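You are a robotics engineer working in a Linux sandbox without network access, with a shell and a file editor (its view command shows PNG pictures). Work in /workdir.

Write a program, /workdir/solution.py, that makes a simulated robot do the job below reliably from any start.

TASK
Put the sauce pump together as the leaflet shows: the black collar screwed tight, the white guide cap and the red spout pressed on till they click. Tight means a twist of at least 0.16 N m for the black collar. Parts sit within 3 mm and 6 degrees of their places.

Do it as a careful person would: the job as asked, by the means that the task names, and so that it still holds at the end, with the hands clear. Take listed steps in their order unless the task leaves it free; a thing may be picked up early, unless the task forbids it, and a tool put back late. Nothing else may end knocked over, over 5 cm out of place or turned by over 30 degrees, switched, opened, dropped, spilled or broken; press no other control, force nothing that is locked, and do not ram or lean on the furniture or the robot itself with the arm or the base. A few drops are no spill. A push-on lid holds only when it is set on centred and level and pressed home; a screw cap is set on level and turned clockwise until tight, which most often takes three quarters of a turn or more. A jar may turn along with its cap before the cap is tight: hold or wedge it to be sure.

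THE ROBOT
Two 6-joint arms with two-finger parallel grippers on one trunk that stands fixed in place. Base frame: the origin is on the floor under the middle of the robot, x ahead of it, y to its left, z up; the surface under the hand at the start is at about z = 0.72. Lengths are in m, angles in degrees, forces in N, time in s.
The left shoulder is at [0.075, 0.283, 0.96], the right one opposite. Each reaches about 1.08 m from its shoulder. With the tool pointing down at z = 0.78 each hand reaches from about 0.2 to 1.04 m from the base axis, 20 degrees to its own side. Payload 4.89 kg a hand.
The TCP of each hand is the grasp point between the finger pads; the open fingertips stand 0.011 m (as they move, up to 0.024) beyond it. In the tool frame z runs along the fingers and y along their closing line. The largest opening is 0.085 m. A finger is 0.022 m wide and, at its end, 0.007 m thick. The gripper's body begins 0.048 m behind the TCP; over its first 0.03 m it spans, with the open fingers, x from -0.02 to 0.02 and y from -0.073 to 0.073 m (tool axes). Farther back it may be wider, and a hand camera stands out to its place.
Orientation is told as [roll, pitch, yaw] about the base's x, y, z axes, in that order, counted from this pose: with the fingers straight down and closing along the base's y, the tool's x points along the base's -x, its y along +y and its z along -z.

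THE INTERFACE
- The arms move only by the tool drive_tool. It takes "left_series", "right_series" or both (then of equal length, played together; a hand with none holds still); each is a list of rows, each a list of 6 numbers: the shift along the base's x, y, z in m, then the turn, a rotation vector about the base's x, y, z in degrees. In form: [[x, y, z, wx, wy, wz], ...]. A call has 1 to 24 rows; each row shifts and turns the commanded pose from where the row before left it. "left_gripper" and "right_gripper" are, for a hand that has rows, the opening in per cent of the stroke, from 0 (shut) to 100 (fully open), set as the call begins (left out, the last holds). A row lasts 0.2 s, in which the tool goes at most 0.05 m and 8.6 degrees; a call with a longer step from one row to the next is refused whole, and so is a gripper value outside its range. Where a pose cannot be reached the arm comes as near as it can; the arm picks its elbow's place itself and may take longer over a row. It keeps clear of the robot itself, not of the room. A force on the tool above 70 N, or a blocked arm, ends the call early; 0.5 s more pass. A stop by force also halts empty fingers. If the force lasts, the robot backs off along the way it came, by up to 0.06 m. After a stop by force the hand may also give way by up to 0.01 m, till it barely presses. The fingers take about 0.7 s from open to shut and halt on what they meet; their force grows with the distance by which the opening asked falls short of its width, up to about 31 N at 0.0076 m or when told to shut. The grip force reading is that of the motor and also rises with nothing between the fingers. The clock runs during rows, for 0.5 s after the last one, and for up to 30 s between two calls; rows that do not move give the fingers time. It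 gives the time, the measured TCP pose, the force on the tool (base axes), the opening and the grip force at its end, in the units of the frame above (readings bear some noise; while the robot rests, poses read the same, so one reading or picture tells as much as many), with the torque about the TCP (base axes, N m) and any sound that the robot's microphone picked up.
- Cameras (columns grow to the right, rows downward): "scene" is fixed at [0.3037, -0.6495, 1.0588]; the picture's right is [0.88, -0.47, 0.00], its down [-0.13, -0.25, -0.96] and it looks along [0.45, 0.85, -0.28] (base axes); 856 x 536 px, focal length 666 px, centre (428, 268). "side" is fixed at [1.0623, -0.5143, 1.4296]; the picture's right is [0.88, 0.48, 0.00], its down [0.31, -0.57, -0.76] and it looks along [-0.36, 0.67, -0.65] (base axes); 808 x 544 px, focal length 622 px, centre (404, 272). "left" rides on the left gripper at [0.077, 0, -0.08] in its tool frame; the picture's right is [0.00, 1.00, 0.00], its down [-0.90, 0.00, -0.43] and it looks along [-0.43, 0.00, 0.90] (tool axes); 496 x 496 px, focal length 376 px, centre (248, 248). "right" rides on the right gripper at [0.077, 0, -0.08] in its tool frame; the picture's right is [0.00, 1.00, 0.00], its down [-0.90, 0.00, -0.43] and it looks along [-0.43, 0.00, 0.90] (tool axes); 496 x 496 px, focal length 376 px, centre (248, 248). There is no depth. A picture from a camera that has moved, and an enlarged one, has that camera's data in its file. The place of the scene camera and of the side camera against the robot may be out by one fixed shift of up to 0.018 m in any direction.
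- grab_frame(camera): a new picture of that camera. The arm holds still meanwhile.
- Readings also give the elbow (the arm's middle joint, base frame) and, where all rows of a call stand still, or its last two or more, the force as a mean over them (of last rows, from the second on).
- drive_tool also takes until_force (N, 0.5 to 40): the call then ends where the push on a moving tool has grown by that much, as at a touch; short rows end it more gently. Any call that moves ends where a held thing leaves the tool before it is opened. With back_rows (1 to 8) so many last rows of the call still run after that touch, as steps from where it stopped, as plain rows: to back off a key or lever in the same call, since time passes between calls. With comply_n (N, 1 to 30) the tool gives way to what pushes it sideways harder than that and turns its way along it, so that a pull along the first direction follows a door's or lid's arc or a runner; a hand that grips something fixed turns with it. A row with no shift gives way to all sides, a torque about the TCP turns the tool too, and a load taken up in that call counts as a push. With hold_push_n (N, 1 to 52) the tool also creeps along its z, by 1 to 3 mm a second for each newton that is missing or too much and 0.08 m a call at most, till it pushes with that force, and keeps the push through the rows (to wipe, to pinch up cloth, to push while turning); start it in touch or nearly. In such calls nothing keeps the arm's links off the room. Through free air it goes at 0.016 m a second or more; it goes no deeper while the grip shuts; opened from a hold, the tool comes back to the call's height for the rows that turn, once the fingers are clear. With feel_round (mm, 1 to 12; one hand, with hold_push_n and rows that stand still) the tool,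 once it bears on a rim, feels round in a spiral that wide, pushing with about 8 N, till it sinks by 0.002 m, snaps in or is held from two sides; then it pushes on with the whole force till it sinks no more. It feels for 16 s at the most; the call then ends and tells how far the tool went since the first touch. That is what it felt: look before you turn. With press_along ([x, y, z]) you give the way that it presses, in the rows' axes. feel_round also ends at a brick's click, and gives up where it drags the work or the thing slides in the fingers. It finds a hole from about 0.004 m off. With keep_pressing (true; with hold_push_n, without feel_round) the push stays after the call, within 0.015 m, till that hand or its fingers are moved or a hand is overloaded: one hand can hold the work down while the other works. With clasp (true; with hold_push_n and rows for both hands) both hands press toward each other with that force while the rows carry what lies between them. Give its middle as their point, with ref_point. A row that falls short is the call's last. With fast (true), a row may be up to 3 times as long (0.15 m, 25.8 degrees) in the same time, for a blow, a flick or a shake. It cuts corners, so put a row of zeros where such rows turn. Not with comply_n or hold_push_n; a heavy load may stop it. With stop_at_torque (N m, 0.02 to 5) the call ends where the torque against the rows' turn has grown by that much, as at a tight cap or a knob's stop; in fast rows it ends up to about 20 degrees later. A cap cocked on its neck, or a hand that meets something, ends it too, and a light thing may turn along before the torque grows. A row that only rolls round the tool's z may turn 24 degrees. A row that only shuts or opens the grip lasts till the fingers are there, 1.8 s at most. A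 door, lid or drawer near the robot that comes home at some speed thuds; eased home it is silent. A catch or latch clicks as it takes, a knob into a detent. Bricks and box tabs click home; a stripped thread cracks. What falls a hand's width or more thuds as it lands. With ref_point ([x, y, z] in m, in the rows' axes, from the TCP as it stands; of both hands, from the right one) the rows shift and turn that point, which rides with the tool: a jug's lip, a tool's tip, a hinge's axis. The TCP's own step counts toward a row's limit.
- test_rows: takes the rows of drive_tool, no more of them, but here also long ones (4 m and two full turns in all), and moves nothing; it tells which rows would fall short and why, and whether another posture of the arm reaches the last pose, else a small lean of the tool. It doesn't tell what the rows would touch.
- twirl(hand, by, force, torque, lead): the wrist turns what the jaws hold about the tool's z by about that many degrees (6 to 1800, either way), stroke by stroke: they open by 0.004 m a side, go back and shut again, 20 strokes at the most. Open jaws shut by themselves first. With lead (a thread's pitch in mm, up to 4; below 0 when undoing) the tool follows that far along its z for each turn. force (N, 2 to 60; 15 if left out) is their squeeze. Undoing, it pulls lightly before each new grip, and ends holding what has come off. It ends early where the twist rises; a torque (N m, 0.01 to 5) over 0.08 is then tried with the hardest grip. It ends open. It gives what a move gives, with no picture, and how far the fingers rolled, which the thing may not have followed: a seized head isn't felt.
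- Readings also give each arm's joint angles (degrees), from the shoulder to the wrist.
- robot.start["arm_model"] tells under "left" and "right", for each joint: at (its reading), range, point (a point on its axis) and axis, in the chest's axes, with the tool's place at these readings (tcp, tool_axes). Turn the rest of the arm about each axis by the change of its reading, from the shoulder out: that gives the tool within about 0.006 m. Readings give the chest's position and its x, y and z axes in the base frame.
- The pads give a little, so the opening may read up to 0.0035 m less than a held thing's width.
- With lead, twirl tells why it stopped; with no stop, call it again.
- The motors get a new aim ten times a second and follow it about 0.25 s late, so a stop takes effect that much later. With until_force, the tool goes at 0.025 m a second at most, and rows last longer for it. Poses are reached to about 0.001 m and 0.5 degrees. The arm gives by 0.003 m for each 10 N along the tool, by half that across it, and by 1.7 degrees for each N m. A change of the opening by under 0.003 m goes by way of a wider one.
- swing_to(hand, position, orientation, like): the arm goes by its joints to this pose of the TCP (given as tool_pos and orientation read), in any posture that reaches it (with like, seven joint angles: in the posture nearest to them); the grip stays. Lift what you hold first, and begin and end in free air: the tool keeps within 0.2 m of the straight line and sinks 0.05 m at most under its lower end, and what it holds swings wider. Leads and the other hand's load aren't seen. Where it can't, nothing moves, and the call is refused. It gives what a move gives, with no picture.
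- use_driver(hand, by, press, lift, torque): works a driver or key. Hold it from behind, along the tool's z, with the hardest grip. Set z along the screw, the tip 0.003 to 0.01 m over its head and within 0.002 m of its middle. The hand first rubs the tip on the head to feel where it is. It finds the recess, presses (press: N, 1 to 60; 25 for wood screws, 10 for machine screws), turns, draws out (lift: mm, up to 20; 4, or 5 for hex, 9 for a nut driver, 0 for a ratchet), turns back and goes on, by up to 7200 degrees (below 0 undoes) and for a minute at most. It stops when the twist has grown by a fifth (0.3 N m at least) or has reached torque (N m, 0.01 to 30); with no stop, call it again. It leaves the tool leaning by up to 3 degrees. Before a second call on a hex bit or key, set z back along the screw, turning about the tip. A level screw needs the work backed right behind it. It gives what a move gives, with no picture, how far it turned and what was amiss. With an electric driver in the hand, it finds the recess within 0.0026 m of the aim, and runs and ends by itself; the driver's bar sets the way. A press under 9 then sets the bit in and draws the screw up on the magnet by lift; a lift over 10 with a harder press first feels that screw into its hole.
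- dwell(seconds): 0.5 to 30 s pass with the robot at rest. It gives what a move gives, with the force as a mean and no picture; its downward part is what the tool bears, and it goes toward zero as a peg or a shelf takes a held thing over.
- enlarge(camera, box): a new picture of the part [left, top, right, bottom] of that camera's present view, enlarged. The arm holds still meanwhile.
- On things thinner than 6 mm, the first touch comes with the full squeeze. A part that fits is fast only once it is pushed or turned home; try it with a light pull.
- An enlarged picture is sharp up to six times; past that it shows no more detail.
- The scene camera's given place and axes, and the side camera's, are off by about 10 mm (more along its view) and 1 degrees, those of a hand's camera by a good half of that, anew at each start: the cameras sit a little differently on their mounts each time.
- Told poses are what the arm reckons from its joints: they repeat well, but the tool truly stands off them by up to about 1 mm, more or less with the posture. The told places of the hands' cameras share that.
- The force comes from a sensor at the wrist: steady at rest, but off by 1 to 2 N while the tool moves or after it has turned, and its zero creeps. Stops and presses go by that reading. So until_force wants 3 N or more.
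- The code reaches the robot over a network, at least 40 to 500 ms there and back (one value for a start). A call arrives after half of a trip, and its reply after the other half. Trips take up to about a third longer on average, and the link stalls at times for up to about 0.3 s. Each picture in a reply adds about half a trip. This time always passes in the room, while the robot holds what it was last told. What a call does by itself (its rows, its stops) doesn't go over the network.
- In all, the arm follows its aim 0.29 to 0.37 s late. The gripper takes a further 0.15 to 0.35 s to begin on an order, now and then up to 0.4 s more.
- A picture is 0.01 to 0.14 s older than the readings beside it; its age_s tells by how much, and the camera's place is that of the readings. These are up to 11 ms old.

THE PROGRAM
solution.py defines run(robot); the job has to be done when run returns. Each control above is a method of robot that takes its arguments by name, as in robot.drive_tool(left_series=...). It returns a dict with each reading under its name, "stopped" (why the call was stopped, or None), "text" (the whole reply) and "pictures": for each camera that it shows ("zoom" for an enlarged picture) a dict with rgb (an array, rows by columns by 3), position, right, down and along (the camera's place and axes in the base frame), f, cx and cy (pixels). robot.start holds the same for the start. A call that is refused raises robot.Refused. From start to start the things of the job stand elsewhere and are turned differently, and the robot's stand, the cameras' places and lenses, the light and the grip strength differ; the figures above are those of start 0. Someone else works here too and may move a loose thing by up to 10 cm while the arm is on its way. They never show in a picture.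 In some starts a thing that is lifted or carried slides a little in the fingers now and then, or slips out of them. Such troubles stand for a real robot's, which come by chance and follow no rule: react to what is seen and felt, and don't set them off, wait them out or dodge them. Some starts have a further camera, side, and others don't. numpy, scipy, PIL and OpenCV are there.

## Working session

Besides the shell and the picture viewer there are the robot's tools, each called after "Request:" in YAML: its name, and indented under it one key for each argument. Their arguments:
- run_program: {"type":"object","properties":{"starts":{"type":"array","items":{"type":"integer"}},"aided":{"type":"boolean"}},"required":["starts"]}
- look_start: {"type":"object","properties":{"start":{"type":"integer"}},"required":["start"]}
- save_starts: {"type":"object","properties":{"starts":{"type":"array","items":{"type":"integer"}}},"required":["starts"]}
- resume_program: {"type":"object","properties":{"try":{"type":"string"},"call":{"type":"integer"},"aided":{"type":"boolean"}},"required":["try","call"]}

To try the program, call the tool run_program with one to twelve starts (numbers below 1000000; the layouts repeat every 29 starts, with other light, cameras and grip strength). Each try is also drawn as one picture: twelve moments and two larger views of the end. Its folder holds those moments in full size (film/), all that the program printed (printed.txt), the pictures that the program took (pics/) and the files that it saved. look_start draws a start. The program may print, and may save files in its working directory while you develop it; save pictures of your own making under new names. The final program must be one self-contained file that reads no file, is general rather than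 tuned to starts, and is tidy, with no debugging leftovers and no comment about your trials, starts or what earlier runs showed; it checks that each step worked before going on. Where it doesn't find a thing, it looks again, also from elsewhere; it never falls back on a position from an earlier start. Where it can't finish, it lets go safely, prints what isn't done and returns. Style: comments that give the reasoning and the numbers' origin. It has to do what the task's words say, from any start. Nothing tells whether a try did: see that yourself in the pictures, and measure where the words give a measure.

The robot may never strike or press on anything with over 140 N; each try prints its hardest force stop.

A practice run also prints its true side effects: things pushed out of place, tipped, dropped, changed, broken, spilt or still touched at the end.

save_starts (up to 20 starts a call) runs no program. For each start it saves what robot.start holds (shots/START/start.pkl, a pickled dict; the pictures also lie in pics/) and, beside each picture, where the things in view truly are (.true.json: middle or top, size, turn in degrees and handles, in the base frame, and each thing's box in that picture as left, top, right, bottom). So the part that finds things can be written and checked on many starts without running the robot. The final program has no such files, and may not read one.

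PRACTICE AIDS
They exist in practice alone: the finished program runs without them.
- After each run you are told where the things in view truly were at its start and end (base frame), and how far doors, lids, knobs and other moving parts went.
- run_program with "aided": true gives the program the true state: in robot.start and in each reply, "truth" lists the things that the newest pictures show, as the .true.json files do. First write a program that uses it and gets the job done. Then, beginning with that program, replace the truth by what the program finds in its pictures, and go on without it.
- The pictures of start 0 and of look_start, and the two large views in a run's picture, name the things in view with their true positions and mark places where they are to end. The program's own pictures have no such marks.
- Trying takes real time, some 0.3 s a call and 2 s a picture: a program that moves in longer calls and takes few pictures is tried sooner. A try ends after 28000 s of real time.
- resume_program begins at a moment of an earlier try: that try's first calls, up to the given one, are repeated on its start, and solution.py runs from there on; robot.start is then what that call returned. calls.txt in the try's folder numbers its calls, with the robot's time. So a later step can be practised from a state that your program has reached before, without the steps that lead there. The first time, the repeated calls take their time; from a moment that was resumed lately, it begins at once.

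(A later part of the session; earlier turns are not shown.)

```bash
cd /workdir && sed -n 1,430p src/h_job.py
```

```text
# ---------------------------------------------------------------- the job

LOOK = 0.055        # a part is halted this far over its mate, so that the camera sees both
STAGING = 3.0       # the cost of setting a part down on the way, to grip it anew
# A right fit has half or more of its edges borne out, a wrong one a third at most. The spring shows only
# where a coil touches its outline, the black collar has little contrast, and the pot's rim is much like the lid's.
SURE = {name: 0.4 for name in SHAPES} | {"spring": 0.25, "collar": 0.33, "lid": 0.55}
CLEAR = 0.6         # a fit that is poorer than this may be only half right
# Where a part that has caught is tried next, in mm along and across the camera's view, which tells depth least well.
PECKS = [(-1, 0), (1, 0), (0, 0.8), (0, -0.8), (-2.2, 0), (2.2, 0), (0, 2), (0, -2), (-3.5, 0), (3.5, 0)]
PARK = {"left": (0.42, 0.42, 1.1), "right": (0.42, -0.42, 1.1)}     # short of the table, out of the other's way
# Places, leans and rolls from which the hand cameras see the whole table, each spot from several sides.
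OUTLOOKS = {
    "left": [((0.52, 0.36, 1.12), -10, 35), ((0.66, 0.16, 1.1), 0, 15), ((0.8, 0.42, 1.1), -5, 0),
             ((0.94, 0.46, 1.08), 35, -150), ((0.92, 0.16, 1.08), 35, 150)],
    "right": [((0.4, 0.0, 1.12), -15, -40), ((0.5, -0.22, 1.1), -10, -25), ((0.78, -0.18, 1.1), 0, -15),
              ((0.7, -0.08, 1.1), 15, 150)],
}
# Places over the table, in easy reach of both arms, where one hand can pass a part to the other.
MEETINGS = [(x, y, z) for x in (0.5, 0.62, 0.74) for y in (-0.1, 0.05, 0.2) for z in (0.97, 1.07)]
# Until the things are found, anything up to the leaflet's height may stand anywhere.
UNKNOWN = (Shape([Box((0.3, -1, 0), (2, 1, TABLE + 0.27))]), np.eye(4))


class Plan(NamedTuple):
    cost: float
    arm: Arm
    tool: np.ndarray
    opening: float
    direct: bool        # whether the part can be fitted from this grip


def level_freedom(name, pose):
    """How far off the pose of a thing may be whose height and tilt are known; the arm itself errs by 1 mm."""
    upward = np.abs(pose[2, :3])
    return np.r_[0.003 - 0.002 * upward, 2 * upward * (1, 1, name not in STEPS or STEPS[name].period > 0)]


class Job:
    def __init__(self, robot):
        self.robot = robot
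        self.arms = [Arm(robot, "left"), Arm(robot, "right")]
        self.poses = {}         # where each thing is, but for the one in a hand
        self.doubts = {name: [] for name in SHAPES}     # places at which a close look did not show it
        self.mishaps = {name: [] for name in STEPS}     # tool poses at which it could not be gripped
        self.lookouts = {}      # for each part offered to the pump: the arm, and a pose to look at it from
        self.fast = set()       # parts that have clicked or been screwed, and must not be pulled at
        self.fitted = []
        self.origins = {}       # where each part was last picked up from the table
        self.table = None
        self.level = TABLE      # of the pot's foot, as the hand that is fitting a part sees it
        self.fixtures = [TRUNK, UNKNOWN]
        self.surveys = 0
        self.dragged = False

    # -------- moving about

    def things(self, *without):
        return [(SHAPES[name], pose) for name, pose in self.poses.items() if name not in without]

    def other(self, arm):
        return self.arms[arm is self.arms[0]]

    def obstacles(self, arm, *without):
        """What an arm has to keep clear of while the other one is parked."""
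        other = self.other(arm)
        return self.things(*without) + self.fixtures + other.body(other.facing(PARK[other.hand]))

    def go(self, arm, goal, opening=None):
        other = self.other(arm)
        things = self.things() + self.fixtures + other.body(other.pose)
        arm.follow(route(arm, goal, things, arm.opening if opening is None else opening), opening=opening)
        if apart(arm.pose, goal) > 0.005:
            raise Trouble(f"the {arm.hand} hand fell short of its goal")

    @staticmethod
    def is_parked(arm):
        return np.linalg.norm(arm.pose[:3, 3] - PARK[arm.hand]) < 0.01

    def park(self, arm):
        if not self.is_parked(arm):
            self.go(arm, arm.facing(PARK[arm.hand]))

    def travel(self, arm, goal, opening=None):
        self.park(self.other(arm))
        self.go(arm, goal, opening)

    # -------- finding and measuring

    def calibrate(self):
        for arm in self.arms:
            arm.calibrate()
            for outlook in OUTLOOKS[arm.hand]:      # the pads may need another background to show well
                if arm.mount_share < 0.8:
                    self.travel(arm, arm.facing(*outlook), 0.085)
                    arm.calibrate()

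    def survey(self):
        """Looks over the table, each time from somewhat other places, and finds all things anew."""
        aside = 0.04 * heading(137 * self.surveys) * (self.surveys > 0)     # the golden angle never repeats
        self.surveys += 1
        cameras = []
        for arm in sorted(self.arms, key=self.is_parked):
            cameras.append([])
            for position, lean, roll in OUTLOOKS[arm.hand]:
                try:
                    self.travel(arm, arm.facing(position + aside, lean, roll), None if arm.load else 0.085)
                    cameras[-1].append(arm.look())
                except NoWay:
                    continue
        search, earlier, self.poses = Search(cameras), self.poses, {}
        self.table = search.table
        # A part that was lost comes last, so that nothing else is taken for it.
        for name in sorted(COLOURS, key=lambda name: name not in earlier and name in self.origins):
            if name not in {*self.fitted, *self.fast, *(arm.load for arm in self.arms)}:
                pose = search.find(name, earlier.get(name), self.doubts[name], self.surveys > 1)
                if pose is None and name not in STEPS:
                    pose = earlier.get(name)
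                if pose is not None:
                    self.poses[name] = pose
                if pose is not None and name == "pot":
                    self.move_pump(pose)
                search.know(self.things())
        if "leaflet" in self.poses:
            self.fixtures = [TRUNK, *search.room(self.poses["leaflet"])]

    def move_pump(self, pot):
        """Sets the pot's pose, upright on the table. What is fitted goes along with it."""
        self.poses["pot"] = frame(turn(UP, bearing(pot[:3, 0])), np.r_[pot[:2, 3], self.level])
        for name in {*self.fitted, *self.fast}:
            self.poses[name] = self.place(name, STEPS[name].home)

    def fit(self, name, pose, views, freedom, span):
        """The pose near this one that the views bear out best, and how well."""
        shape = SHAPES[name]
        loads = [(SHAPES[arm.load], arm.pose @ arm.held) for arm in self.arms if arm.load not in (None, name)]
        fits = fit_widely(shape, pose, views, freedom, span, self.things(name) + loads)
        # Of fits that are about as good, the one that is nearer to what was expected is the likelier.
        ways = np.linalg.norm([apply(found, shape.middle) - apply(pose, shape.middle) for found, _ in fits], axis=1)
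        return fits[np.argmax([share for _, share in fits] - np.minimum(0.3 * (ways / span) ** 2, 0.1))]

    def measure(self, name, pose, views, freedom, span):
        found, share = self.fit(name, pose, views, freedom, span)
        if share < SURE[name]:
            raise Unseen(f"the {name} is not where it was expected")
        return found

    def look_at(self, arm, name, pose, freedom, span):
        """The pose of a thing as an enlarged picture shows it."""
        return self.measure(name, pose, [arm.look(apply(pose, SHAPES[name].corners), span + 0.006)], freedom, span)

    def close_looks(self, name, views):
        """Arms and tool poses for a close look at a part, best first: unhindered, and unlike the views so far."""
        middle, way = apply(self.poses[name], SHAPES[name].middle), 0.17 + SHAPES[name].extent
        marks, looks = apply(self.poses[name], SHAPES[name].corners[::5]) + 0.002 * UP, []
        for arm in self.arms:
            # The part is to show near the middle of the picture, a little over the fingers.
            tools = np.array([arm.facing(middle, lean, roll) @ frame(origin=-apply(MOUNT, (0, -0.1 * way, way)))
                              for lean in range(-15, 61, 15) for roll in range(0, 360, 30)])
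            costs, joints = rate(arm, tools, [-0.02 * UP], hand_balls(0.085), self.obstacles(arm))
            # The left arm does most of the fitting, and a change of arms between two views takes time.
            costs += effort(arm.joints, joints) + 0.3 * (arm.hand == "right")
            costs += 2 * (bool(views) and self.is_parked(arm))
            for cost, tool in zip(costs[np.isfinite(costs)], tools[np.isfinite(costs)]):
                eye = apply(tool, MOUNT[:3, 3])
                hidden = np.any([shape.hides(apply(inverse(at), marks), apply(inverse(at), eye))
                                 for shape, at in self.things(name)], 0)
                # A slant of 28 degrees shows both top and side, and two views 30 degrees apart tell the depth.
                slant = angle_between(eye - middle, UP)
                parallax = min([angle_between(eye - middle, view.eye - middle) for view in views] + [30])
                looks.append((cost + 5 * hidden.mean() + abs(slant - 28) / 20 - parallax / 8, arm, tool))
        return [look[1:] for look in sorted(looks, key=lambda look: look[0])]

    def close_views(self, name, count):
        """Enlarged views of a thing from this many sides."""
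        views = []
        for _ in range(count):
            for arm, tool in self.close_looks(name, views)[:5]:
                with contextlib.suppress(NoWay):
                    self.travel(arm, tool, 0.085)
                    views.append(arm.look(apply(self.poses[name], SHAPES[name].corners), 0.016))
                    break
        return views

    def evidence(self, name, pose, share, views):
        """How much speaks for a fit: the edge points that are borne out, less those that are not."""
        return (share - 0.45) * sum(len(view.outline(SHAPES[name], pose, 4, self.things(name))[0]) for view in views)

    def inspect(self, name):
        """Measures a loose part from close by and from two sides, which tells its height and its tilt."""
        shape, pose, views = SHAPES[name], self.poses[name], self.close_views(name, 2)
        starts = [pose]
        if name in TWO_SIDED and self.surveys > 1:      # a survey hardly tells which way up it has landed
            starts.append(reversed_pose(name, pose))
        fits = [self.fit(name, start, views, freedom_of(name), 0.01) for start in starts]
        found, share = max(fits, key=lambda fit: self.evidence(name, *fit, views))
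        while 0.3 < share < CLEAR:      # a part that leans on something may be farther off than one fit reaches
            further, better = self.fit(name, found, views, freedom_of(name), 0.01)
            if better < share + 0.02:
                break
            found, share = further, better
        if share < SURE[name]:
            self.doubts[name].append(apply(pose, shape.middle))
            raise Unseen(f"the {name} is not where it was expected")
        flat = self.flat(name, found)
        self.poses[name] = found if flat is None else self.fit(name, flat, views, level_freedom(name, flat), 0.003)[0]

    def flat(self, name, pose):
        """A part that nearly rests flat on the table or a board does so exactly: that pose, or None."""
        shape, up = SHAPES[name], pose[2, :3]       # the vertical in the part's own axes
        ups = [rest[2, :3] for rest in rests(name)]
        if not STEPS[name].period:                  # a round part may lie on any side
            ups = [turn(UP, bearing(up) - bearing(other)) @ other for other in ups]
        best = min(ups, key=lambda other: angle_between(other, up))
        axes, middle = pose[:3, :3] @ align(best, up), apply(pose, shape.middle)
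        height = apply(resting(name, axes), shape.middle)[2]
        levels = level_under(apply(pose, shape.corners), self.things())
        level = levels[np.argmin(np.abs(levels + height - middle[2]))]
        # Over a board's edge, a part may truly lean by as much as the board's thickness makes it.
        leaning = np.degrees(PLATE / np.ptp(shape.corners @ axes[:2].T, axis=0).max())
        limit = min(0.6 * leaning, 6) if np.ptp(levels) else 7
        if angle_between(best, up) < limit and abs(middle[2] - level - height) < 0.006:
            return frame(axes, np.r_[middle[:2], level + height] - axes @ shape.middle)
        return None

    def search_pump(self, name):
        """Seeks a lost part on top of the pot and on its foot plate, where only its edges can give it away."""
        shape, pot, others, views = SHAPES[name], self.poses["pot"], self.things(name), self.close_views("pot", 3)
        tiles = np.vstack([lattice(0.028, 0.028, 0.056) + (SEAT, 0, PLATE + 0.003),
                           lattice(0.028, 0.056, 0.056) + 0.107 * UP])
        shifts, scores, poses = lattice(0.004, 0.012, 0.012) @ pot[:3, :3].T, [], []
        ways = postures(name, True, np.degrees(0.007 / shape.extent))
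        for (posture, turns), tile in itertools.product(ways, apply(pot, tiles)):
            for angle in turns:
                pose = frame(turn(UP, angle), tile) @ posture
                matches = match_shifts(shape, pose, shifts, views, 0.004, others)
                poses.append(shifted(pose, shifts[np.argmax(matches)]))
                scores.append(matches.max())
        poses = np.array(poses)
        places = poses[:, :3, :] @ np.r_[shape.middle, 1]
        scores = np.array(scores) * np.sqrt(np.mean([view.sees(places, others) for view in views], 0))
        scores[clearance(placed(poses, load_balls(name, np.eye(4))), others) < -0.005] = -np.inf
        fits = [self.fit(name, poses[k], views, freedom_of(name), 0.008) for k in best_apart(scores, places, 0.01, 6)]
        evidence = [self.evidence(name, *fit, views) for fit in fits]
        if max(evidence, default=0) < 25:       # chance gives up to 15, a part in full view over 100
            raise Unseen(f"the {name} is nowhere to be seen")
        self.poses[name] = fits[np.argmax(evidence)][0]

    def locate(self, name):
        """Measures a loose part where the survey has shown it, or else seeks it on the pump if it has been dropped."""
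        try:
            if name not in self.poses:
                raise Unseen(f"the {name} is nowhere to be seen")
            self.inspect(name)
        except Unseen:
            if name not in self.origins:
                raise
            self.search_pump(name)
            self.inspect(name)

    def measure_load(self, arm):
        """Measures the held part; tells whether it has slid or swung in the fingers."""
        name, before = arm.load, arm.pose @ arm.held
        freedom = np.array([0.003, 0.003, 0.003, *[4 * (name != "ball")] * 2, 3 * bool(STEPS[name].period)])
        pose, share = before, SURE[name]
        for times, span, gain in ((1, 0.007, 0), (3, 0.018, 0.04)):     # a freer fit has to be clearly better
            if share < CLEAR:
                views = [arm.look(apply(before, SHAPES[name].corners), span + 0.006)]
                found, better = self.fit(name, before, views, times * freedom, span)
                if better > share + gain:
                    pose, share = found, better
        if pose is before:
            raise Unseen(f"the {name} does not show in the fingers")
        change = max(1000 * np.linalg.norm(pose[:3, 3] - before[:3, 3]), angle_between(pose[:3, 2], before[:3, 2]))
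        # One coil of the spring looks like the next, so a change of less than two coils tells nothing.
        if name == "spring" and change < 4.5:
            return False
        arm.held = inverse(arm.pose) @ pose
        return change > 3       # mm or degrees

    def measure_pump(self, arm):
        """Measures the pump in the very posture for fitting the held part, so that the arm's own error
        drops out. Returns how far the rod's tip leans aside, if the part goes over it."""
        step = STEPS[arm.load]
        pose, mouth = self.poses[step.mate], self.place(arm.load, step.entry)[:3, 3]
        around = np.vstack([apply(pose, SHAPES[step.mate].corners), mouth])
        views = [arm.look(np.clip(around, mouth - 0.08, mouth + 0.08), 0.012)]
        freedom = level_freedom(step.mate, pose)
        try:
            found = self.measure(step.mate, pose, views, freedom, 0.005)
        except Unseen:      # the pot turns a little as the collar is tightened
            found = self.measure(step.mate, pose, views, freedom * (3, 3, 1, 1, 1, 3), 0.012)
        self.level = np.clip(self.level + found[2, 3] - pose[2, 3], TABLE - 0.004, TABLE + 0.004)
        self.move_pump(found @ inverse(pose) @ self.poses["pot"])
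        if step.entry != ROD_TIP:
            return np.zeros(3)
        piston = self.poses["piston"]       # its short head lets the rod lean
        found = self.measure("piston", piston, views, [0.0005, 0.0005, 0, 3, 3, 0], 0.004)
        return apply(found, UP * 0.08) - apply(piston, UP * 0.08)

    # -------- choosing grips and places

    def place(self, name, height=None):
        """The pose of a part at this height over its place; by default where the hand lets go of it."""
        step = STEPS[name]
        return self.poses["pot"] @ frame(origin=(step.across, 0, step.home + step.drop if height is None else height))

    def spots(self, arm, name, pose):
        """Poses to stand a part in: on level places with room around them, handy for this arm and for the left one."""
        tops = height_map(self.things(name))
        radius = np.ptp(SHAPES[name].corners[:, 1]) / 2
        size = int(2 * (radius + 0.012) / CELL) + 1
        level = ndimage.maximum_filter(tops, size) == ndimage.minimum_filter(tops, size)
        room = ndimage.distance_transform_edt(tops < 0.009) * CELL - radius
        fit = level & (room > 0.025) & (ndimage.distance_transform_edt(self.table) * CELL > radius + 0.07)
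        places = np.c_[CELLS[fit], TABLE + tops[fit]]
        awkward = np.max([np.abs(np.linalg.norm((places - one.kinematics.base)[:, :2], axis=1) - 0.62) - 0.15
                          for one in (arm, self.arms[0])], 0)
        way = sum(np.linalg.norm((places - end[:3, 3])[:, :2], axis=1) for end in (pose, self.poses["pot"]))
        scores = np.minimum(room[fit], 0.1) - np.maximum(awkward, 0) - 0.03 * way
        return [frame(origin=places[k]) for k in best_apart(scores, places, 0.08, 6)]

    def plan(self, name, staging=STAGING, without=()):
        """The cheapest way to pick a part up so as to fit it, or else to stand it up first. One that lies
        may have to be passed to the other hand for that, or to be laid where there is more room."""
        step, pose = STEPS[name], self.poses[name]
        spins = TURNS + (0 if step.period else bearing(pose[2, :3]))        # the first has the fingers close level
        alike = (TURNS[:, None] - TURNS) % (step.period or 15) == 0
        tilt, best = angle_between(pose[:3, 2], UP), None
        aims = {"fit": 0, "stand": staging, **({"pass": staging + 6, "lay": staging + 14} if tilt > 45 else {})}
        choices = [(cost + extra + 300 * fall(name, held) * (aim == "stand"), aim, held, arm)
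                   for cost, fits, held in holds(name, tilt) for aim, extra in aims.items()
                   if {"fit": fits, "stand": can_stand(name, held)}.get(aim, True) for arm in self.arms]
        spots = {arm: self.spots(arm, name, pose) for arm in self.arms}
        things = {arm: self.obstacles(arm, name, *without) for arm in self.arms}
        for cost, aim, held, arm in sorted(choices, key=lambda choice: choice[0]):
            if best and cost >= best.cost - 0.5:
                break
            tools = spun(pose, spins) @ inverse(held)
            # The fingers come with 8 mm to spare on either side, or with 4 mm where there is no more room.
            narrow, joints = rate_picks(arm, name, tools, pose, 0.008, things[arm])
            if not np.isfinite(narrow).any():
                continue
            wide = rate_picks(arm, name, tools, pose, 0.016, things[arm])[0]
            total = cost + np.minimum(wide, narrow + 1.5) + effort(arm.joints, joints)
            for mishap in self.mishaps[name]:       # a difference of 1 between the matrices is a turn of 41 degrees
                total += 4 * (np.linalg.norm(tools - mishap, axis=(1, 2)) < 1)
            onward = 0 if aim in ("pass", "lay") else np.inf        # the cost of letting go of it from each grip
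            stands = [shifted(spot, UP * fall(name, held)) for spot in spots[arm]]
            for target in {"fit": [self.place(name)], "stand": stands}.get(aim, ()):
                rise = step.entry - step.home - step.drop + LOOK if aim == "fit" else HOVER
                places, ends = rate_places(arm, name, spun(target, spins) @ inverse(held), rise, things[arm])
                onward = np.where(alike | (aim != "fit"), places + effort(joints[:, None], ends), np.inf).min(1)
                if np.isfinite(total + onward).any():
                    break
            total += onward
            for k in np.argsort(total):
                cheaper = total[k] < (best.cost if best else np.inf)
                if cheaper and (aim != "pass" or takings(name, inverse(tools[k]) @ pose)):
                    opening = step.width + (0.016 if wide[k] < narrow[k] + 1.5 else 0.008)
                    best = Plan(total[k], arm, tools[k], opening, aim == "fit")
        return best

    def plan_either_way(self, name, staging):
        """The same, but a lying part that is alike at both ends is given the handier one for its top."""
        pose, plan = self.poses[name], self.plan(name, staging)
        if name in REVERSIBLE and abs(pose[2, 2]) < 0.5:
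            self.poses[name] = reversed_pose(name, pose)
            other = self.plan(name, staging)
            if other and not (plan and plan.cost < other.cost):
                return other
            self.poses[name] = pose
        return plan

    def plan_push(self, name):
        """How to push a part with the shut fingertips to where it has more room: an arm, a tool pose and a shift."""
        pose, balls, pushes = self.poses[name], load_balls(name, np.eye(4)), []
        middle, corners = apply(pose, SHAPES[name].middle), apply(pose, SHAPES[name].corners)
        # Tall things and the table's edge count as far as the hand is wide.
        crowding = ndimage.gaussian_filter(1.0 * ((height_map(self.things(name)) > 0.05) | (self.table == 0)),
                                           0.06 / CELL)
        slants = [UP] + [UP + slant * heading(angle) for slant in (0.27, 0.58) for angle in range(0, 360, 45)]
        tools = np.array([frame(align(UP, slant) @ turn(UP, roll) @ TOOL_DOWN) @ frame(origin=-UP * fingertip(0))
                          for slant in slants for roll in range(0, 360, 30)])
        hand = hand_balls(0)
        for angle, length in itertools.product(range(0, 360, 30), (0.05, 0.09, 0.13)):
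            way = heading(angle)
            gain = crowding[cell(middle)] - crowding[cell(middle + length * way)]
            slid = np.array([shifted(pose, way * length * k / 8 + UP * 0.004) for k in range(1, 9)])
            if gain < 0.02 or clearance(placed(slid, balls), self.things(name) + self.fixtures).min() < 0:
                continue
            # The fingertips, 22 mm wide, start 7 mm behind the part and pass just over a board's height.
            behind = middle - way * (np.max((middle - corners) @ way) + 0.018)
            starts = frame(origin=np.r_[behind[:2], corners[:, 2].min() + 0.0095]) @ tools
            starts = starts[clearance(placed(starts, hand), [(SHAPES[name], pose)]) > 0.002]
            shift = way * (length + 0.007)
            for arm in self.arms if len(starts) else ():
                shifts = [UP * 0.02, UP * HOVER, shift / 3, shift * 2 / 3, shift, shift + UP * HOVER]
                costs, _ = rate(arm, starts, shifts, hand, self.obstacles(arm, name))
                pushes.append((costs.min() - 30 * gain, arm, starts[np.argmin(costs)], shift))
        return min((push for push in pushes if np.isfinite(push[0])), key=lambda push: push[0], default=[0])[1:]

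    def choose_place(self, arm, targets, period, rise):
        """Of these poses for the held part, turned about the vertical by any multiple of the period, the handiest."""
        things = self.obstacles(arm)
        for target in targets:
            middle = apply(target, SHAPES[arm.load].middle * UP)
            poses = np.array([turned_about(middle, UP, angle) @ target for angle in range(0, 360, period)])
            costs, joints = rate_places(arm, arm.load, poses @ inverse(arm.held), rise, things, reserve=0.2)
            if rise == HOVER:       # on the table, the part itself needs room too
                costs[clearance(placed(poses, load_balls(arm.load, np.eye(4))) + (0, 0, 0.007, 0), things) < 0] = np.inf
            if np.isfinite(costs).any():
                return poses[np.argmin(costs + effort(arm.joints, joints))]
        raise NoWay(f"the {arm.hand} hand cannot put the {arm.load} down")

    # -------- handling

    def make_room(self, name):
        """Sets aside a loose part that keeps the hands from this one, or else pushes this one out of its corner."""
        def distance(other):
            return apart(self.poses[other], self.poses[name])

        for other in sorted(set(STEPS) & set(self.poses) - {name, *self.fitted}, key=distance):
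            if distance(other) < 0.2 and self.plan(name, without=[other]):
                self.inspect(other)
                plan = self.plan(other, staging=0)
                if plan:
                    self.pick(other, plan)
```

```bash
cd /workdir && sed -n 431,850p src/h_job.py
```

```text
                    return self.set_down(plan.arm)
        push = self.plan_push(name)
        if not push:
            self.doubts[name].append(apply(self.poses[name], SHAPES[name].middle))
            raise Trouble(f"no hand can get at the {name}")
        arm, tool, shift = push
        self.travel(arm, shifted(tool, UP * HOVER), 0)
        if not arm.touch(tool):
            arm.touch(shifted(tool, shift), 6, 0.004)
        arm.lift(HOVER)
        self.poses[name] = shifted(self.poses[name], shift)
        raise Trouble(f"the {name} had to be pushed out of a corner")

    @staticmethod
    def grasp(arm, name, pose, tool):
        """Takes the open hand the last way to the part at this pose, and shuts it."""
        width, opening = STEPS[name].width, arm.opening
        arm.move(back_off(tool, 0.045))
        if arm.touch(tool):
            arm.move(back_off(arm.pose, HOVER))
            raise Trouble(f"the fingers met something on their way to the {name}")
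        arm.open_to(width - 0.008)      # 7.6 mm short of the width gives the full squeeze
        if abs(arm.opening - width) > 0.004:
            arm.open_to(opening)
            arm.move(back_off(arm.pose, HOVER))
            raise Trouble(f"the fingers missed the {name}")
        arm.load, arm.held = name, inverse(arm.pose) @ pose
        on_axis = apply(arm.held, UP * apply(inverse(arm.held), (0, 0, 0.01))[2])
        arm.held[1, 3] -= on_axis[1]    # the fingers centre what they close on

    def pick(self, name, plan):
        """Picks a part up as planned."""
        arm = plan.arm
        held = inverse(plan.tool) @ self.poses[name]
        self.mishaps[name].append(plan.tool)        # unless it goes well
        self.travel(arm, back_off(plan.tool, HOVER), plan.opening)
        # A last look from here takes out the arm's own error, and tells if the part has been moved meanwhile.
        before = self.poses[name]
        try:
            self.poses[name] = self.look_at(arm, name, before, level_freedom(name, before), 0.005)
        except Unseen:
            if arm.preview(arm.pose).sees(apply(before, SHAPES[name].corners), self.things(name)).mean() > 0.4:
                raise
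        self.grasp(arm, name, self.poses[name], self.poses[name] @ inverse(held))
        pose = self.poses.pop(name)
        self.doubts[name], self.mishaps[name] = [], []
        arm.lift(0.02, 0.007)
        if np.linalg.norm((pose - self.place(name))[:2, 3]) < 0.03:     # it is taken off the pump
            arm.lift(max(STEPS[name].entry - self.height(pose), 0))
        else:
            self.origins[name] = pose

    def let_go(self, arm):
        name = arm.load
        self.poses[name] = arm.pose @ arm.held
        arm.release(STEPS[name].width + 0.01)
        arm.lift(HOVER)

    def meeting(self, giver):
        """Tool poses for the hand that holds a part and for the parked one that is to take it."""
        taker, width, options = self.other(giver), STEPS[giver.load].width, []
        things, hand = self.things() + self.fixtures, hand_balls(width + 0.016)
        gives = np.array([frame(axes, place) for axes in Rotation.random(300, 0).as_matrix() for place in MEETINGS])
        costs, joints = rate(giver, gives, approach(gives), hand, things, reserve=4)
        gives, costs = gives[np.isfinite(costs)], (costs + effort(giver.joints, joints))[np.isfinite(costs)]
        for rank, taking in enumerate(takings(giver.load, giver.held)):
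            takes = gives @ taking
            total, joints = rate(taker, takes, approach(takes), hand, things, reserve=4)
            total += costs + effort(taker.joints, joints) + rank / 4
            options += [(total[k], gives[k], takes[k]) for k in np.argsort(total)[:4] if np.isfinite(total[k])]
        for _, give, take in sorted(options, key=lambda option: option[0]):
            with contextlib.suppress(NoWay):
                route(giver, give, things + taker.body(taker.pose), width)
                route(taker, back_off(take, HOVER + 0.02), things + giver.body(give), width + 0.016)
                return give, take
        raise NoWay(f"the hands cannot meet with the {giver.load}")

    def hand_over(self, giver):
        """Passes the held part to the other hand, which takes it from its top. Tells whether there was a way."""
        taker, name = self.other(giver), giver.load
        try:
            self.park(taker)
            give, take = self.meeting(giver)
            self.go(giver, give)
            with contextlib.suppress(Unseen):       # the fingers have 8 mm to spare
                if self.measure_load(giver):
                    raise Trouble(f"the {name} has slid in the fingers")
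            self.go(taker, back_off(take, HOVER + 0.02), STEPS[name].width + 0.016)
        except NoWay:
            return False
        self.grasp(taker, name, giver.pose @ giver.held, take)
        giver.release(STEPS[name].width + 0.008)
        giver.move(back_off(giver.aim, HOVER + 0.02), 0.015)
        return True

    def set_down(self, arm):
        """Sets the held part down where there is room: upright if that can be, else as it was found, else as it is."""
        name, now = arm.load, arm.pose @ arm.held
        spots, origin = self.spots(arm, name, now), self.origins.get(name, now)

        def targets(axes):
            height = fall(name, arm.held, axes)
            return [shifted(spot @ resting(name, axes), UP * height) for spot in spots if height < 0.025]

        try:
            pose = self.choose_place(arm, targets(np.eye(3)) if can_stand(name, arm.held, 0.003) else [], 5, HOVER)
        except NoWay:
            if arm.held[2, 2] > -0.7 and self.hand_over(arm):       # it was held from its side or its foot
                return self.set_down(self.other(arm))
            as_found, as_it_is = targets(origin[:3, :3]), targets(TOOL_DOWN @ arm.held[:3, :3])
            pose = self.choose_place(arm, as_found + [origin] + as_it_is, 5, HOVER)
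        self.travel(arm, shifted(pose, UP * 0.03) @ inverse(arm.held))
        with contextlib.suppress(Unseen):       # the touch will tell when it is down
            self.measure_load(arm)
        if not arm.touch(shifted(pose, UP * 0.006) @ inverse(arm.held)):
            arm.touch(shifted(pose, -UP * 0.012) @ inverse(arm.held), 3.5, 0.0015)
        self.let_go(arm)

    def fetch(self, name):
        """Gets a part into a hand in a grip that serves for fitting it; returns that arm."""
        for moves in range(4):
            self.unload()
            self.locate(name)
            plan = self.plan_either_way(name, STAGING * (1 + 3 * moves))
            if not plan:
                self.make_room(name)
                continue
            with contextlib.suppress(NoWay):        # the next plan avoids this grip
                self.pick(name, plan)
                if plan.direct:
                    return plan.arm
        raise Trouble(f"the {name} cannot be held the right way")

    def hindrances(self):
        """For how many parts the pot stands badly: too far for a hand to come from straight above, or in their way."""
        collar = self.place("collar", STEPS["collar"].entry + LOOK + 0.03)[:3, 3]
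        count = int(all(arm.kinematics.margin(arm.kinematics.solve(arm.facing(collar)))[0] < 6 for arm in self.arms))
        for name in STEPS:
            if name in self.poses and apart(self.poses[name], self.poses["pot"]) < 0.22:
                others = [other for other in STEPS if other != name]
                count += not self.plan(name, 0, others) and bool(self.plan(name, 0, others + ["pot"]))
        return count

    def draw_pot_near(self):
        """If the pot stands badly, draws it by one of its walls a little way to where it stands better."""
        pot, arm, best = self.poses["pot"], self.arms[0], None
        least = 0 if self.dragged else self.hindrances()
        inward = bearing(arm.kinematics.base - pot[:3, 3])
        things = self.things("pot")

        def gaps(shift):
            return np.array([gap(SHAPES["pot"], shifted(pot, shift), *thing) for thing in things])

        # Less than 5 cm, so that it is still in its place.
        for way, angle in itertools.product((0.042, 0.028), (0, 25, -25, 50, -50, 80, -80)):
            shift = way * heading(inward + angle)
            if least and all(np.all(gaps(shift * k / 4) >= np.minimum(gaps(0), 0.004)) for k in (1, 2, 3, 4)):
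                self.poses["pot"] = shifted(pot, shift)
                count = self.hindrances()
                if count < least:
                    least, best = count, shift
        self.poses["pot"] = pot
        if best is None:
            return
        grips = itertools.product(range(0, 360, 90), (0, -0.02, 0.02), (0, -15, 15), (0, 180))
        tools = np.array([pot @ frame(turn(UP, side)) @ frame(origin=(along, 0.0585, 0.108))        # a wall's top
                          @ frame(turn([0, 1, 0], lean) @ turn(UP, flip) @ TOOL_DOWN)
                          for side, along, lean, flip in grips])
        ways = [0.02 * UP, HOVER * UP, best, best + HOVER * UP]
        costs, joints = rate(arm, tools, ways, hand_balls(0.025, 0.003), self.obstacles(arm, "pot"))
        # A pull through the pot's middle does not turn it.
        costs += effort(arm.joints, joints) + 50 * np.abs(np.cross(tools[:, :3, 3] - pot[:3, 3], unit(best))[:, 2])
        if np.isfinite(costs).any():
            self.drag(arm, tools[np.argmin(costs)], best)

    def drag(self, arm, tool, shift):
        """Pinches the pot's wall with the tool at this pose, and slides the pot over the table."""
        wall = inverse(self.poses["pot"]) @ tool
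        self.travel(arm, shifted(tool, UP * 0.1), 0.025)
        self.measure_pot(arm, 0.005)
        tool = self.poses["pot"] @ wall
        arm.move(shifted(tool, UP * 0.03))
        if not arm.touch(tool):
            arm.open_to(0)
            self.dragged = arm.opening > 0.0015     # the wall is 3 mm thick
        if self.dragged:
            arm.move(shifted(tool, shift), 0.004)
            arm.open_to(0.025)
            self.move_pump(arm.pose @ inverse(wall))
        arm.lift(0.1)
        if not self.dragged:
            raise Trouble("the fingers missed the pot's wall")
        self.measure_pot(arm, 0.012)

    def measure_pot(self, arm, span):
        pot = self.poses["pot"]
        self.move_pump(self.look_at(arm, "pot", pot, level_freedom("pot", pot) * span / 0.005, span))

    # -------- fitting

    def height(self, pose):
        return pose[2, 3] - self.poses["pot"][2, 3]

    def overlook(self, arm, tool):
        """The nearest pose to this one at which the held part hides little of its mate."""
        mate, back = STEPS[arm.load].mate, bearing(-tool[:3, 0])
        tools = np.array([tool] + [shifted(tool, way * heading(back + angle)) for way in (0.015, 0.03, 0.05, 0.08)
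                                   for angle in (0, 45, -45, 90, -90, 135, -135, 180)])
        hand = np.vstack([hand_balls(arm.opening), load_balls(arm.load, arm.held)])
        able = np.isfinite(rate(arm, tools, [-0.01 * UP], hand, self.obstacles(arm), 0.2)[0])
        seen = able * [len(arm.preview(tool).outline(SHAPES[mate], self.poses[mate], 2, self.things(mate))[0])
                       for tool in tools]
        return tools[np.argmax(seen >= 0.7 * seen.max())]

    def lower(self, arm, tool, depth):
        """Lowers the held part along tool(height); tells whether it has got to this depth."""
        name, step = arm.load, STEPS[arm.load]
        heights, end = [min(self.height(arm.pose @ arm.held), step.entry + LOOK)], depth - 0.004 * (not step.drop)
        while heights[-1] > end:
            # A stop takes effect 0.33 s late: at 1 mm a row that adds 5 N, which no part minds.
            ticklish = any(abs(heights[-1] - spot) < 0.009 for spot in (step.entry, step.entry - 0.015, depth))
            heights.append(max(heights[-1] - (0.001 if ticklish else 0.004), end))
        touched = arm.follow([tool(height) for height in heights], until_force=6)
        if name in CLICKING and "snap" not in arm.heard and self.height(arm.pose @ arm.held) < depth + 0.007:
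            arm.touch(shifted(arm.aim, -UP * 0.012), 12, 0.001)     # from 22 N on, the fingers would slide
        if name in CLICKING and "snap" in arm.heard:
            return True
        if not touched or self.height(arm.pose @ arm.held) > depth + 0.003:
            self.measure_load(arm)
        return self.height(arm.pose @ arm.held) < depth + (0.0015 if name in CLICKING else 0.003)

    def insert(self, arm):
        """Lines the held part up with the pump, lowers it into its place and lets go."""
        name, step = arm.load, STEPS[arm.load]
        depth = THREAD_START if name == "collar" else step.home + step.drop

        def tool(height):
            share = np.clip((height - step.entry + 0.04) / 0.025, 0, 1)     # a part on the rod draws it upright
            return shifted(self.place(name, height) @ spin, aside + share * lean) @ inverse(arm.held)

        aside = lean = np.zeros(3)
        for _ in range(3):
            pose = self.choose_place(arm, [self.place(name, depth)], step.period or 5, step.entry - depth + LOOK)
            spin = frame((inverse(self.place(name)) @ pose)[:3, :3])
            self.lookouts[name] = arm, inverse(self.poses["pot"]) @ shifted(tool(depth), UP * HOVER)
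            self.travel(arm, self.overlook(arm, tool(step.entry + LOOK)))
            if not self.measure_load(arm):
                break
        lean = self.measure_pump(arm)
        arm.move(tool(step.entry + LOOK))
        along = unit(arm.pose[:3, 0] * (1, 1, 0))
        pecks = [(x * along + y * np.cross(UP, along)) / 1000 for x, y in PECKS]
        for _ in range(14):
            arm.heard = ""
            if self.lower(arm, tool, depth):
                break
            push = arm.force
            arm.lift(0.006, 0.003)
            push = (push - arm.force) * (1, 1, 0)
            # A chamfer pushes the part toward the hole; at rest the readings scatter by about 0.4 N.
            guided = np.linalg.norm(push) > 1.2 and np.linalg.norm(aside) < 0.0035
            aside = aside + 0.001 * unit(push) if guided else pecks.pop(0) if pecks else np.zeros(3)
        else:
            raise Trouble(f"the {name} does not go on")
        if name in CLICKING + ("collar",):
            self.fast.add(name)
        self.let_go(arm)

    def clasp_collar(self, arm, height):
        """Sets the open hand upright around the collar, whose foot is at this height."""
        width = STEPS["collar"].width
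        axes = align(arm.aim[:3, 2], -UP) @ arm.aim[:3, :3]
        if arm.touch(frame(axes, self.place("collar", height + fingertip(width))[:3, 3]), opening=width + 0.013):
            raise Trouble("the fingers met something on their way to the collar")

    def screw(self):
        """Turns the collar until the twist has been reached twice running, each time with a new grip."""
        arm, rolled, stops = self.go_to_lookout("collar"), 0, 0
        start = self.height(self.poses["collar"])
        while stops < 2:
            if rolled > 2.5 * THREAD_TURN:
                raise Trouble("the collar does not get tight")
            # The hand creeps up while it twirls, so it is set back every two strokes.
            self.clasp_collar(arm, max(start - rolled / 360 * THREAD_PITCH / 1000, STEPS["collar"].home))
            turned, tight = arm.twirl(60 if stops else 310)
            rolled, stops = rolled + max(turned, 30), (stops + 1) * tight
        arm.lift(HOVER)

    def aim_spout(self):
        """If the spout is on but has swung aside, turns it toward the cup."""
        home, width = self.place("spout"), STEPS["spout"].width
        swing = bearing((inverse(home) @ self.poses["spout"])[:3, 0])
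        if abs(swing) < 3:
            return
        arm = self.go_to_lookout("spout")
        tool = shifted(self.poses["pot"] @ self.lookouts["spout"][1], -UP * (HOVER - 0.001))
        swung = turned_about(home[:3, 3], UP, swing) @ tool
        arm.move(shifted(swung, UP * 0.045))
        if arm.touch(swung):
            raise Trouble("the fingers met something on their way to the spout")
        arm.open_to(width - 0.008)
        arm.move(tool, stop_at_torque=0.2)
        arm.release(width + 0.01)
        arm.lift(HOVER)

    def go_to_lookout(self, name):
        """Takes the hand that has fitted a part to where it can see it; returns that arm."""
        arm, tool = self.lookouts[name]
        tool = self.poses["pot"] @ tool
        if STEPS[name].drop:        # the camera has to look straight down the barrel
            eye = self.place(name, STEPS[name].entry + 0.15)
            tools = spun(eye, TURNS) @ frame(TOOL_DOWN) @ frame(origin=-arm.mount[:3, 3])
            costs, joints = rate(arm, tools, [-0.01 * UP], hand_balls(arm.opening), self.obstacles(arm))
            tool = tools[np.argmin(costs + effort(arm.joints, joints))]
        if apart(arm.pose, tool) > 0.015:
            self.travel(arm, tool, max(arm.opening, STEPS[name].width + 0.01))
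        return arm

    def check(self, name):
        """Looks whether a part that has been let go sits in its place."""
        arm, step = self.go_to_lookout(name), STEPS[name]
        home = self.place(name, step.home)
        around = apply(home, SHAPES[name].corners)
        around[:, 2] = np.maximum(around[:, 2], around[:, 2].max() - 0.05)
        views = [arm.look(around, 0.012)]
        if name in SUNK:
            shape, bar = SUNK[name]
            fits = fit_widely(shape, home, views, [0.002, 0.002, 0, 0, 0, 0], 0.004, ())
            return max(share for _, share in fits) > bar
        freedom = np.array([0.002, 0.002, 0.003, 2, 2, 3 * bool(step.period)])
        pose, share = self.fit(name, home, views, freedom, 0.008)
        if share < CLEAR:       # it may have stuck a little higher up, and crooked
            stuck, better = self.fit(name, shifted(home, UP * 0.008), views, 3 * freedom, 0.012)
            if better > max(share, SURE[name]) + 0.1:
                pose, share = stuck, better
        if share < (0.67 if name == "cup" else SURE[name]):     # the empty seat matches the cup by 0.58
            return False
        self.poses[name] = pose
        miss = difference(home, pose)       # 3 mm and 6 degrees are allowed; a picture tells height least well
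        return np.linalg.norm(miss[:2]) < 0.003 and -0.005 < miss[2] < 0.003 and np.linalg.norm(miss[3:]) < 4

    def fit_part(self, name):
        """One step of the leaflet, with its check."""
        # After trouble, a part that was being offered to the pump may have dropped into its place.
        offered = name in self.lookouts and not any(arm.load for arm in self.arms)
        if name not in self.fast and not (offered and self.check(name)):
            self.insert(self.fetch(name))
        if name == "collar":
            self.screw()
        if not self.check(name):
            if name == "spout" and name in self.fast:
                self.aim_spout()
            raise Trouble(f"the {name} does not sit right")
        self.fitted.append(name)
        self.level = TABLE
        self.move_pump(self.poses["pot"])

    # -------- the whole

    def withdraw(self):
        """Takes the hands straight up out of whatever they were at."""
        for arm in self.arms:
            way = [pose for pose in straight(arm.aim, shifted(arm.aim, UP * (TABLE + 0.28 - arm.aim[2, 3])), 0.015)
                   if pose[2, 3] > arm.aim[2, 3] and arm.kinematics.margin(arm.kinematics.solve(pose))[0] > 0]
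            if way and not arm.load:
                arm.open_to(arm.opening + 0.008)
            arm.follow(way)

    def unload(self):
        for arm in self.arms:
            if arm.load:
                self.set_down(arm)

    def persist(self, what, action, *arguments, attempts=8):
        """Does a step; after trouble, looks over the table and tries again. Tells whether it got done."""
        for attempt in range(attempts):
            try:
                if attempt:
                    self.withdraw()
                    with contextlib.suppress(NoWay):        # a survey may yet show room for the part
                        self.unload()
                    self.survey()
                action(*arguments)
                return True
            except (Trouble, ValueError, LookupError) as trouble:       # the sums can fail on a useless picture
                print(f"{what}: {trouble}")
        return False

    def prepare(self):
        if not self.surveys:
            self.calibrate()
            self.survey()
        if "pot" not in self.poses:
            raise Trouble("the pot is nowhere to be seen")

    def leave(self):
        self.unload()
        for arm in sorted(self.arms, key=lambda arm: arm.pose[2, 3]):
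            self.park(arm)

    def work(self):
        if self.persist("looking round", self.prepare):
            self.persist("drawing the pot near", self.draw_pot_near, attempts=3)        # the job may do without
            for name in STEPS:
                if name not in self.fitted and not self.persist(name, self.fit_part, name):
                    break
        self.persist("leaving", self.leave)
        missing = [name + " (still in a hand)" * any(arm.load == name for arm in self.arms)
                   for name in STEPS if name not in self.fitted]
        print("Not fitted: " + ", ".join(missing) if missing else "The pump is put together.")


def run(robot):
    Job(robot).work()
```

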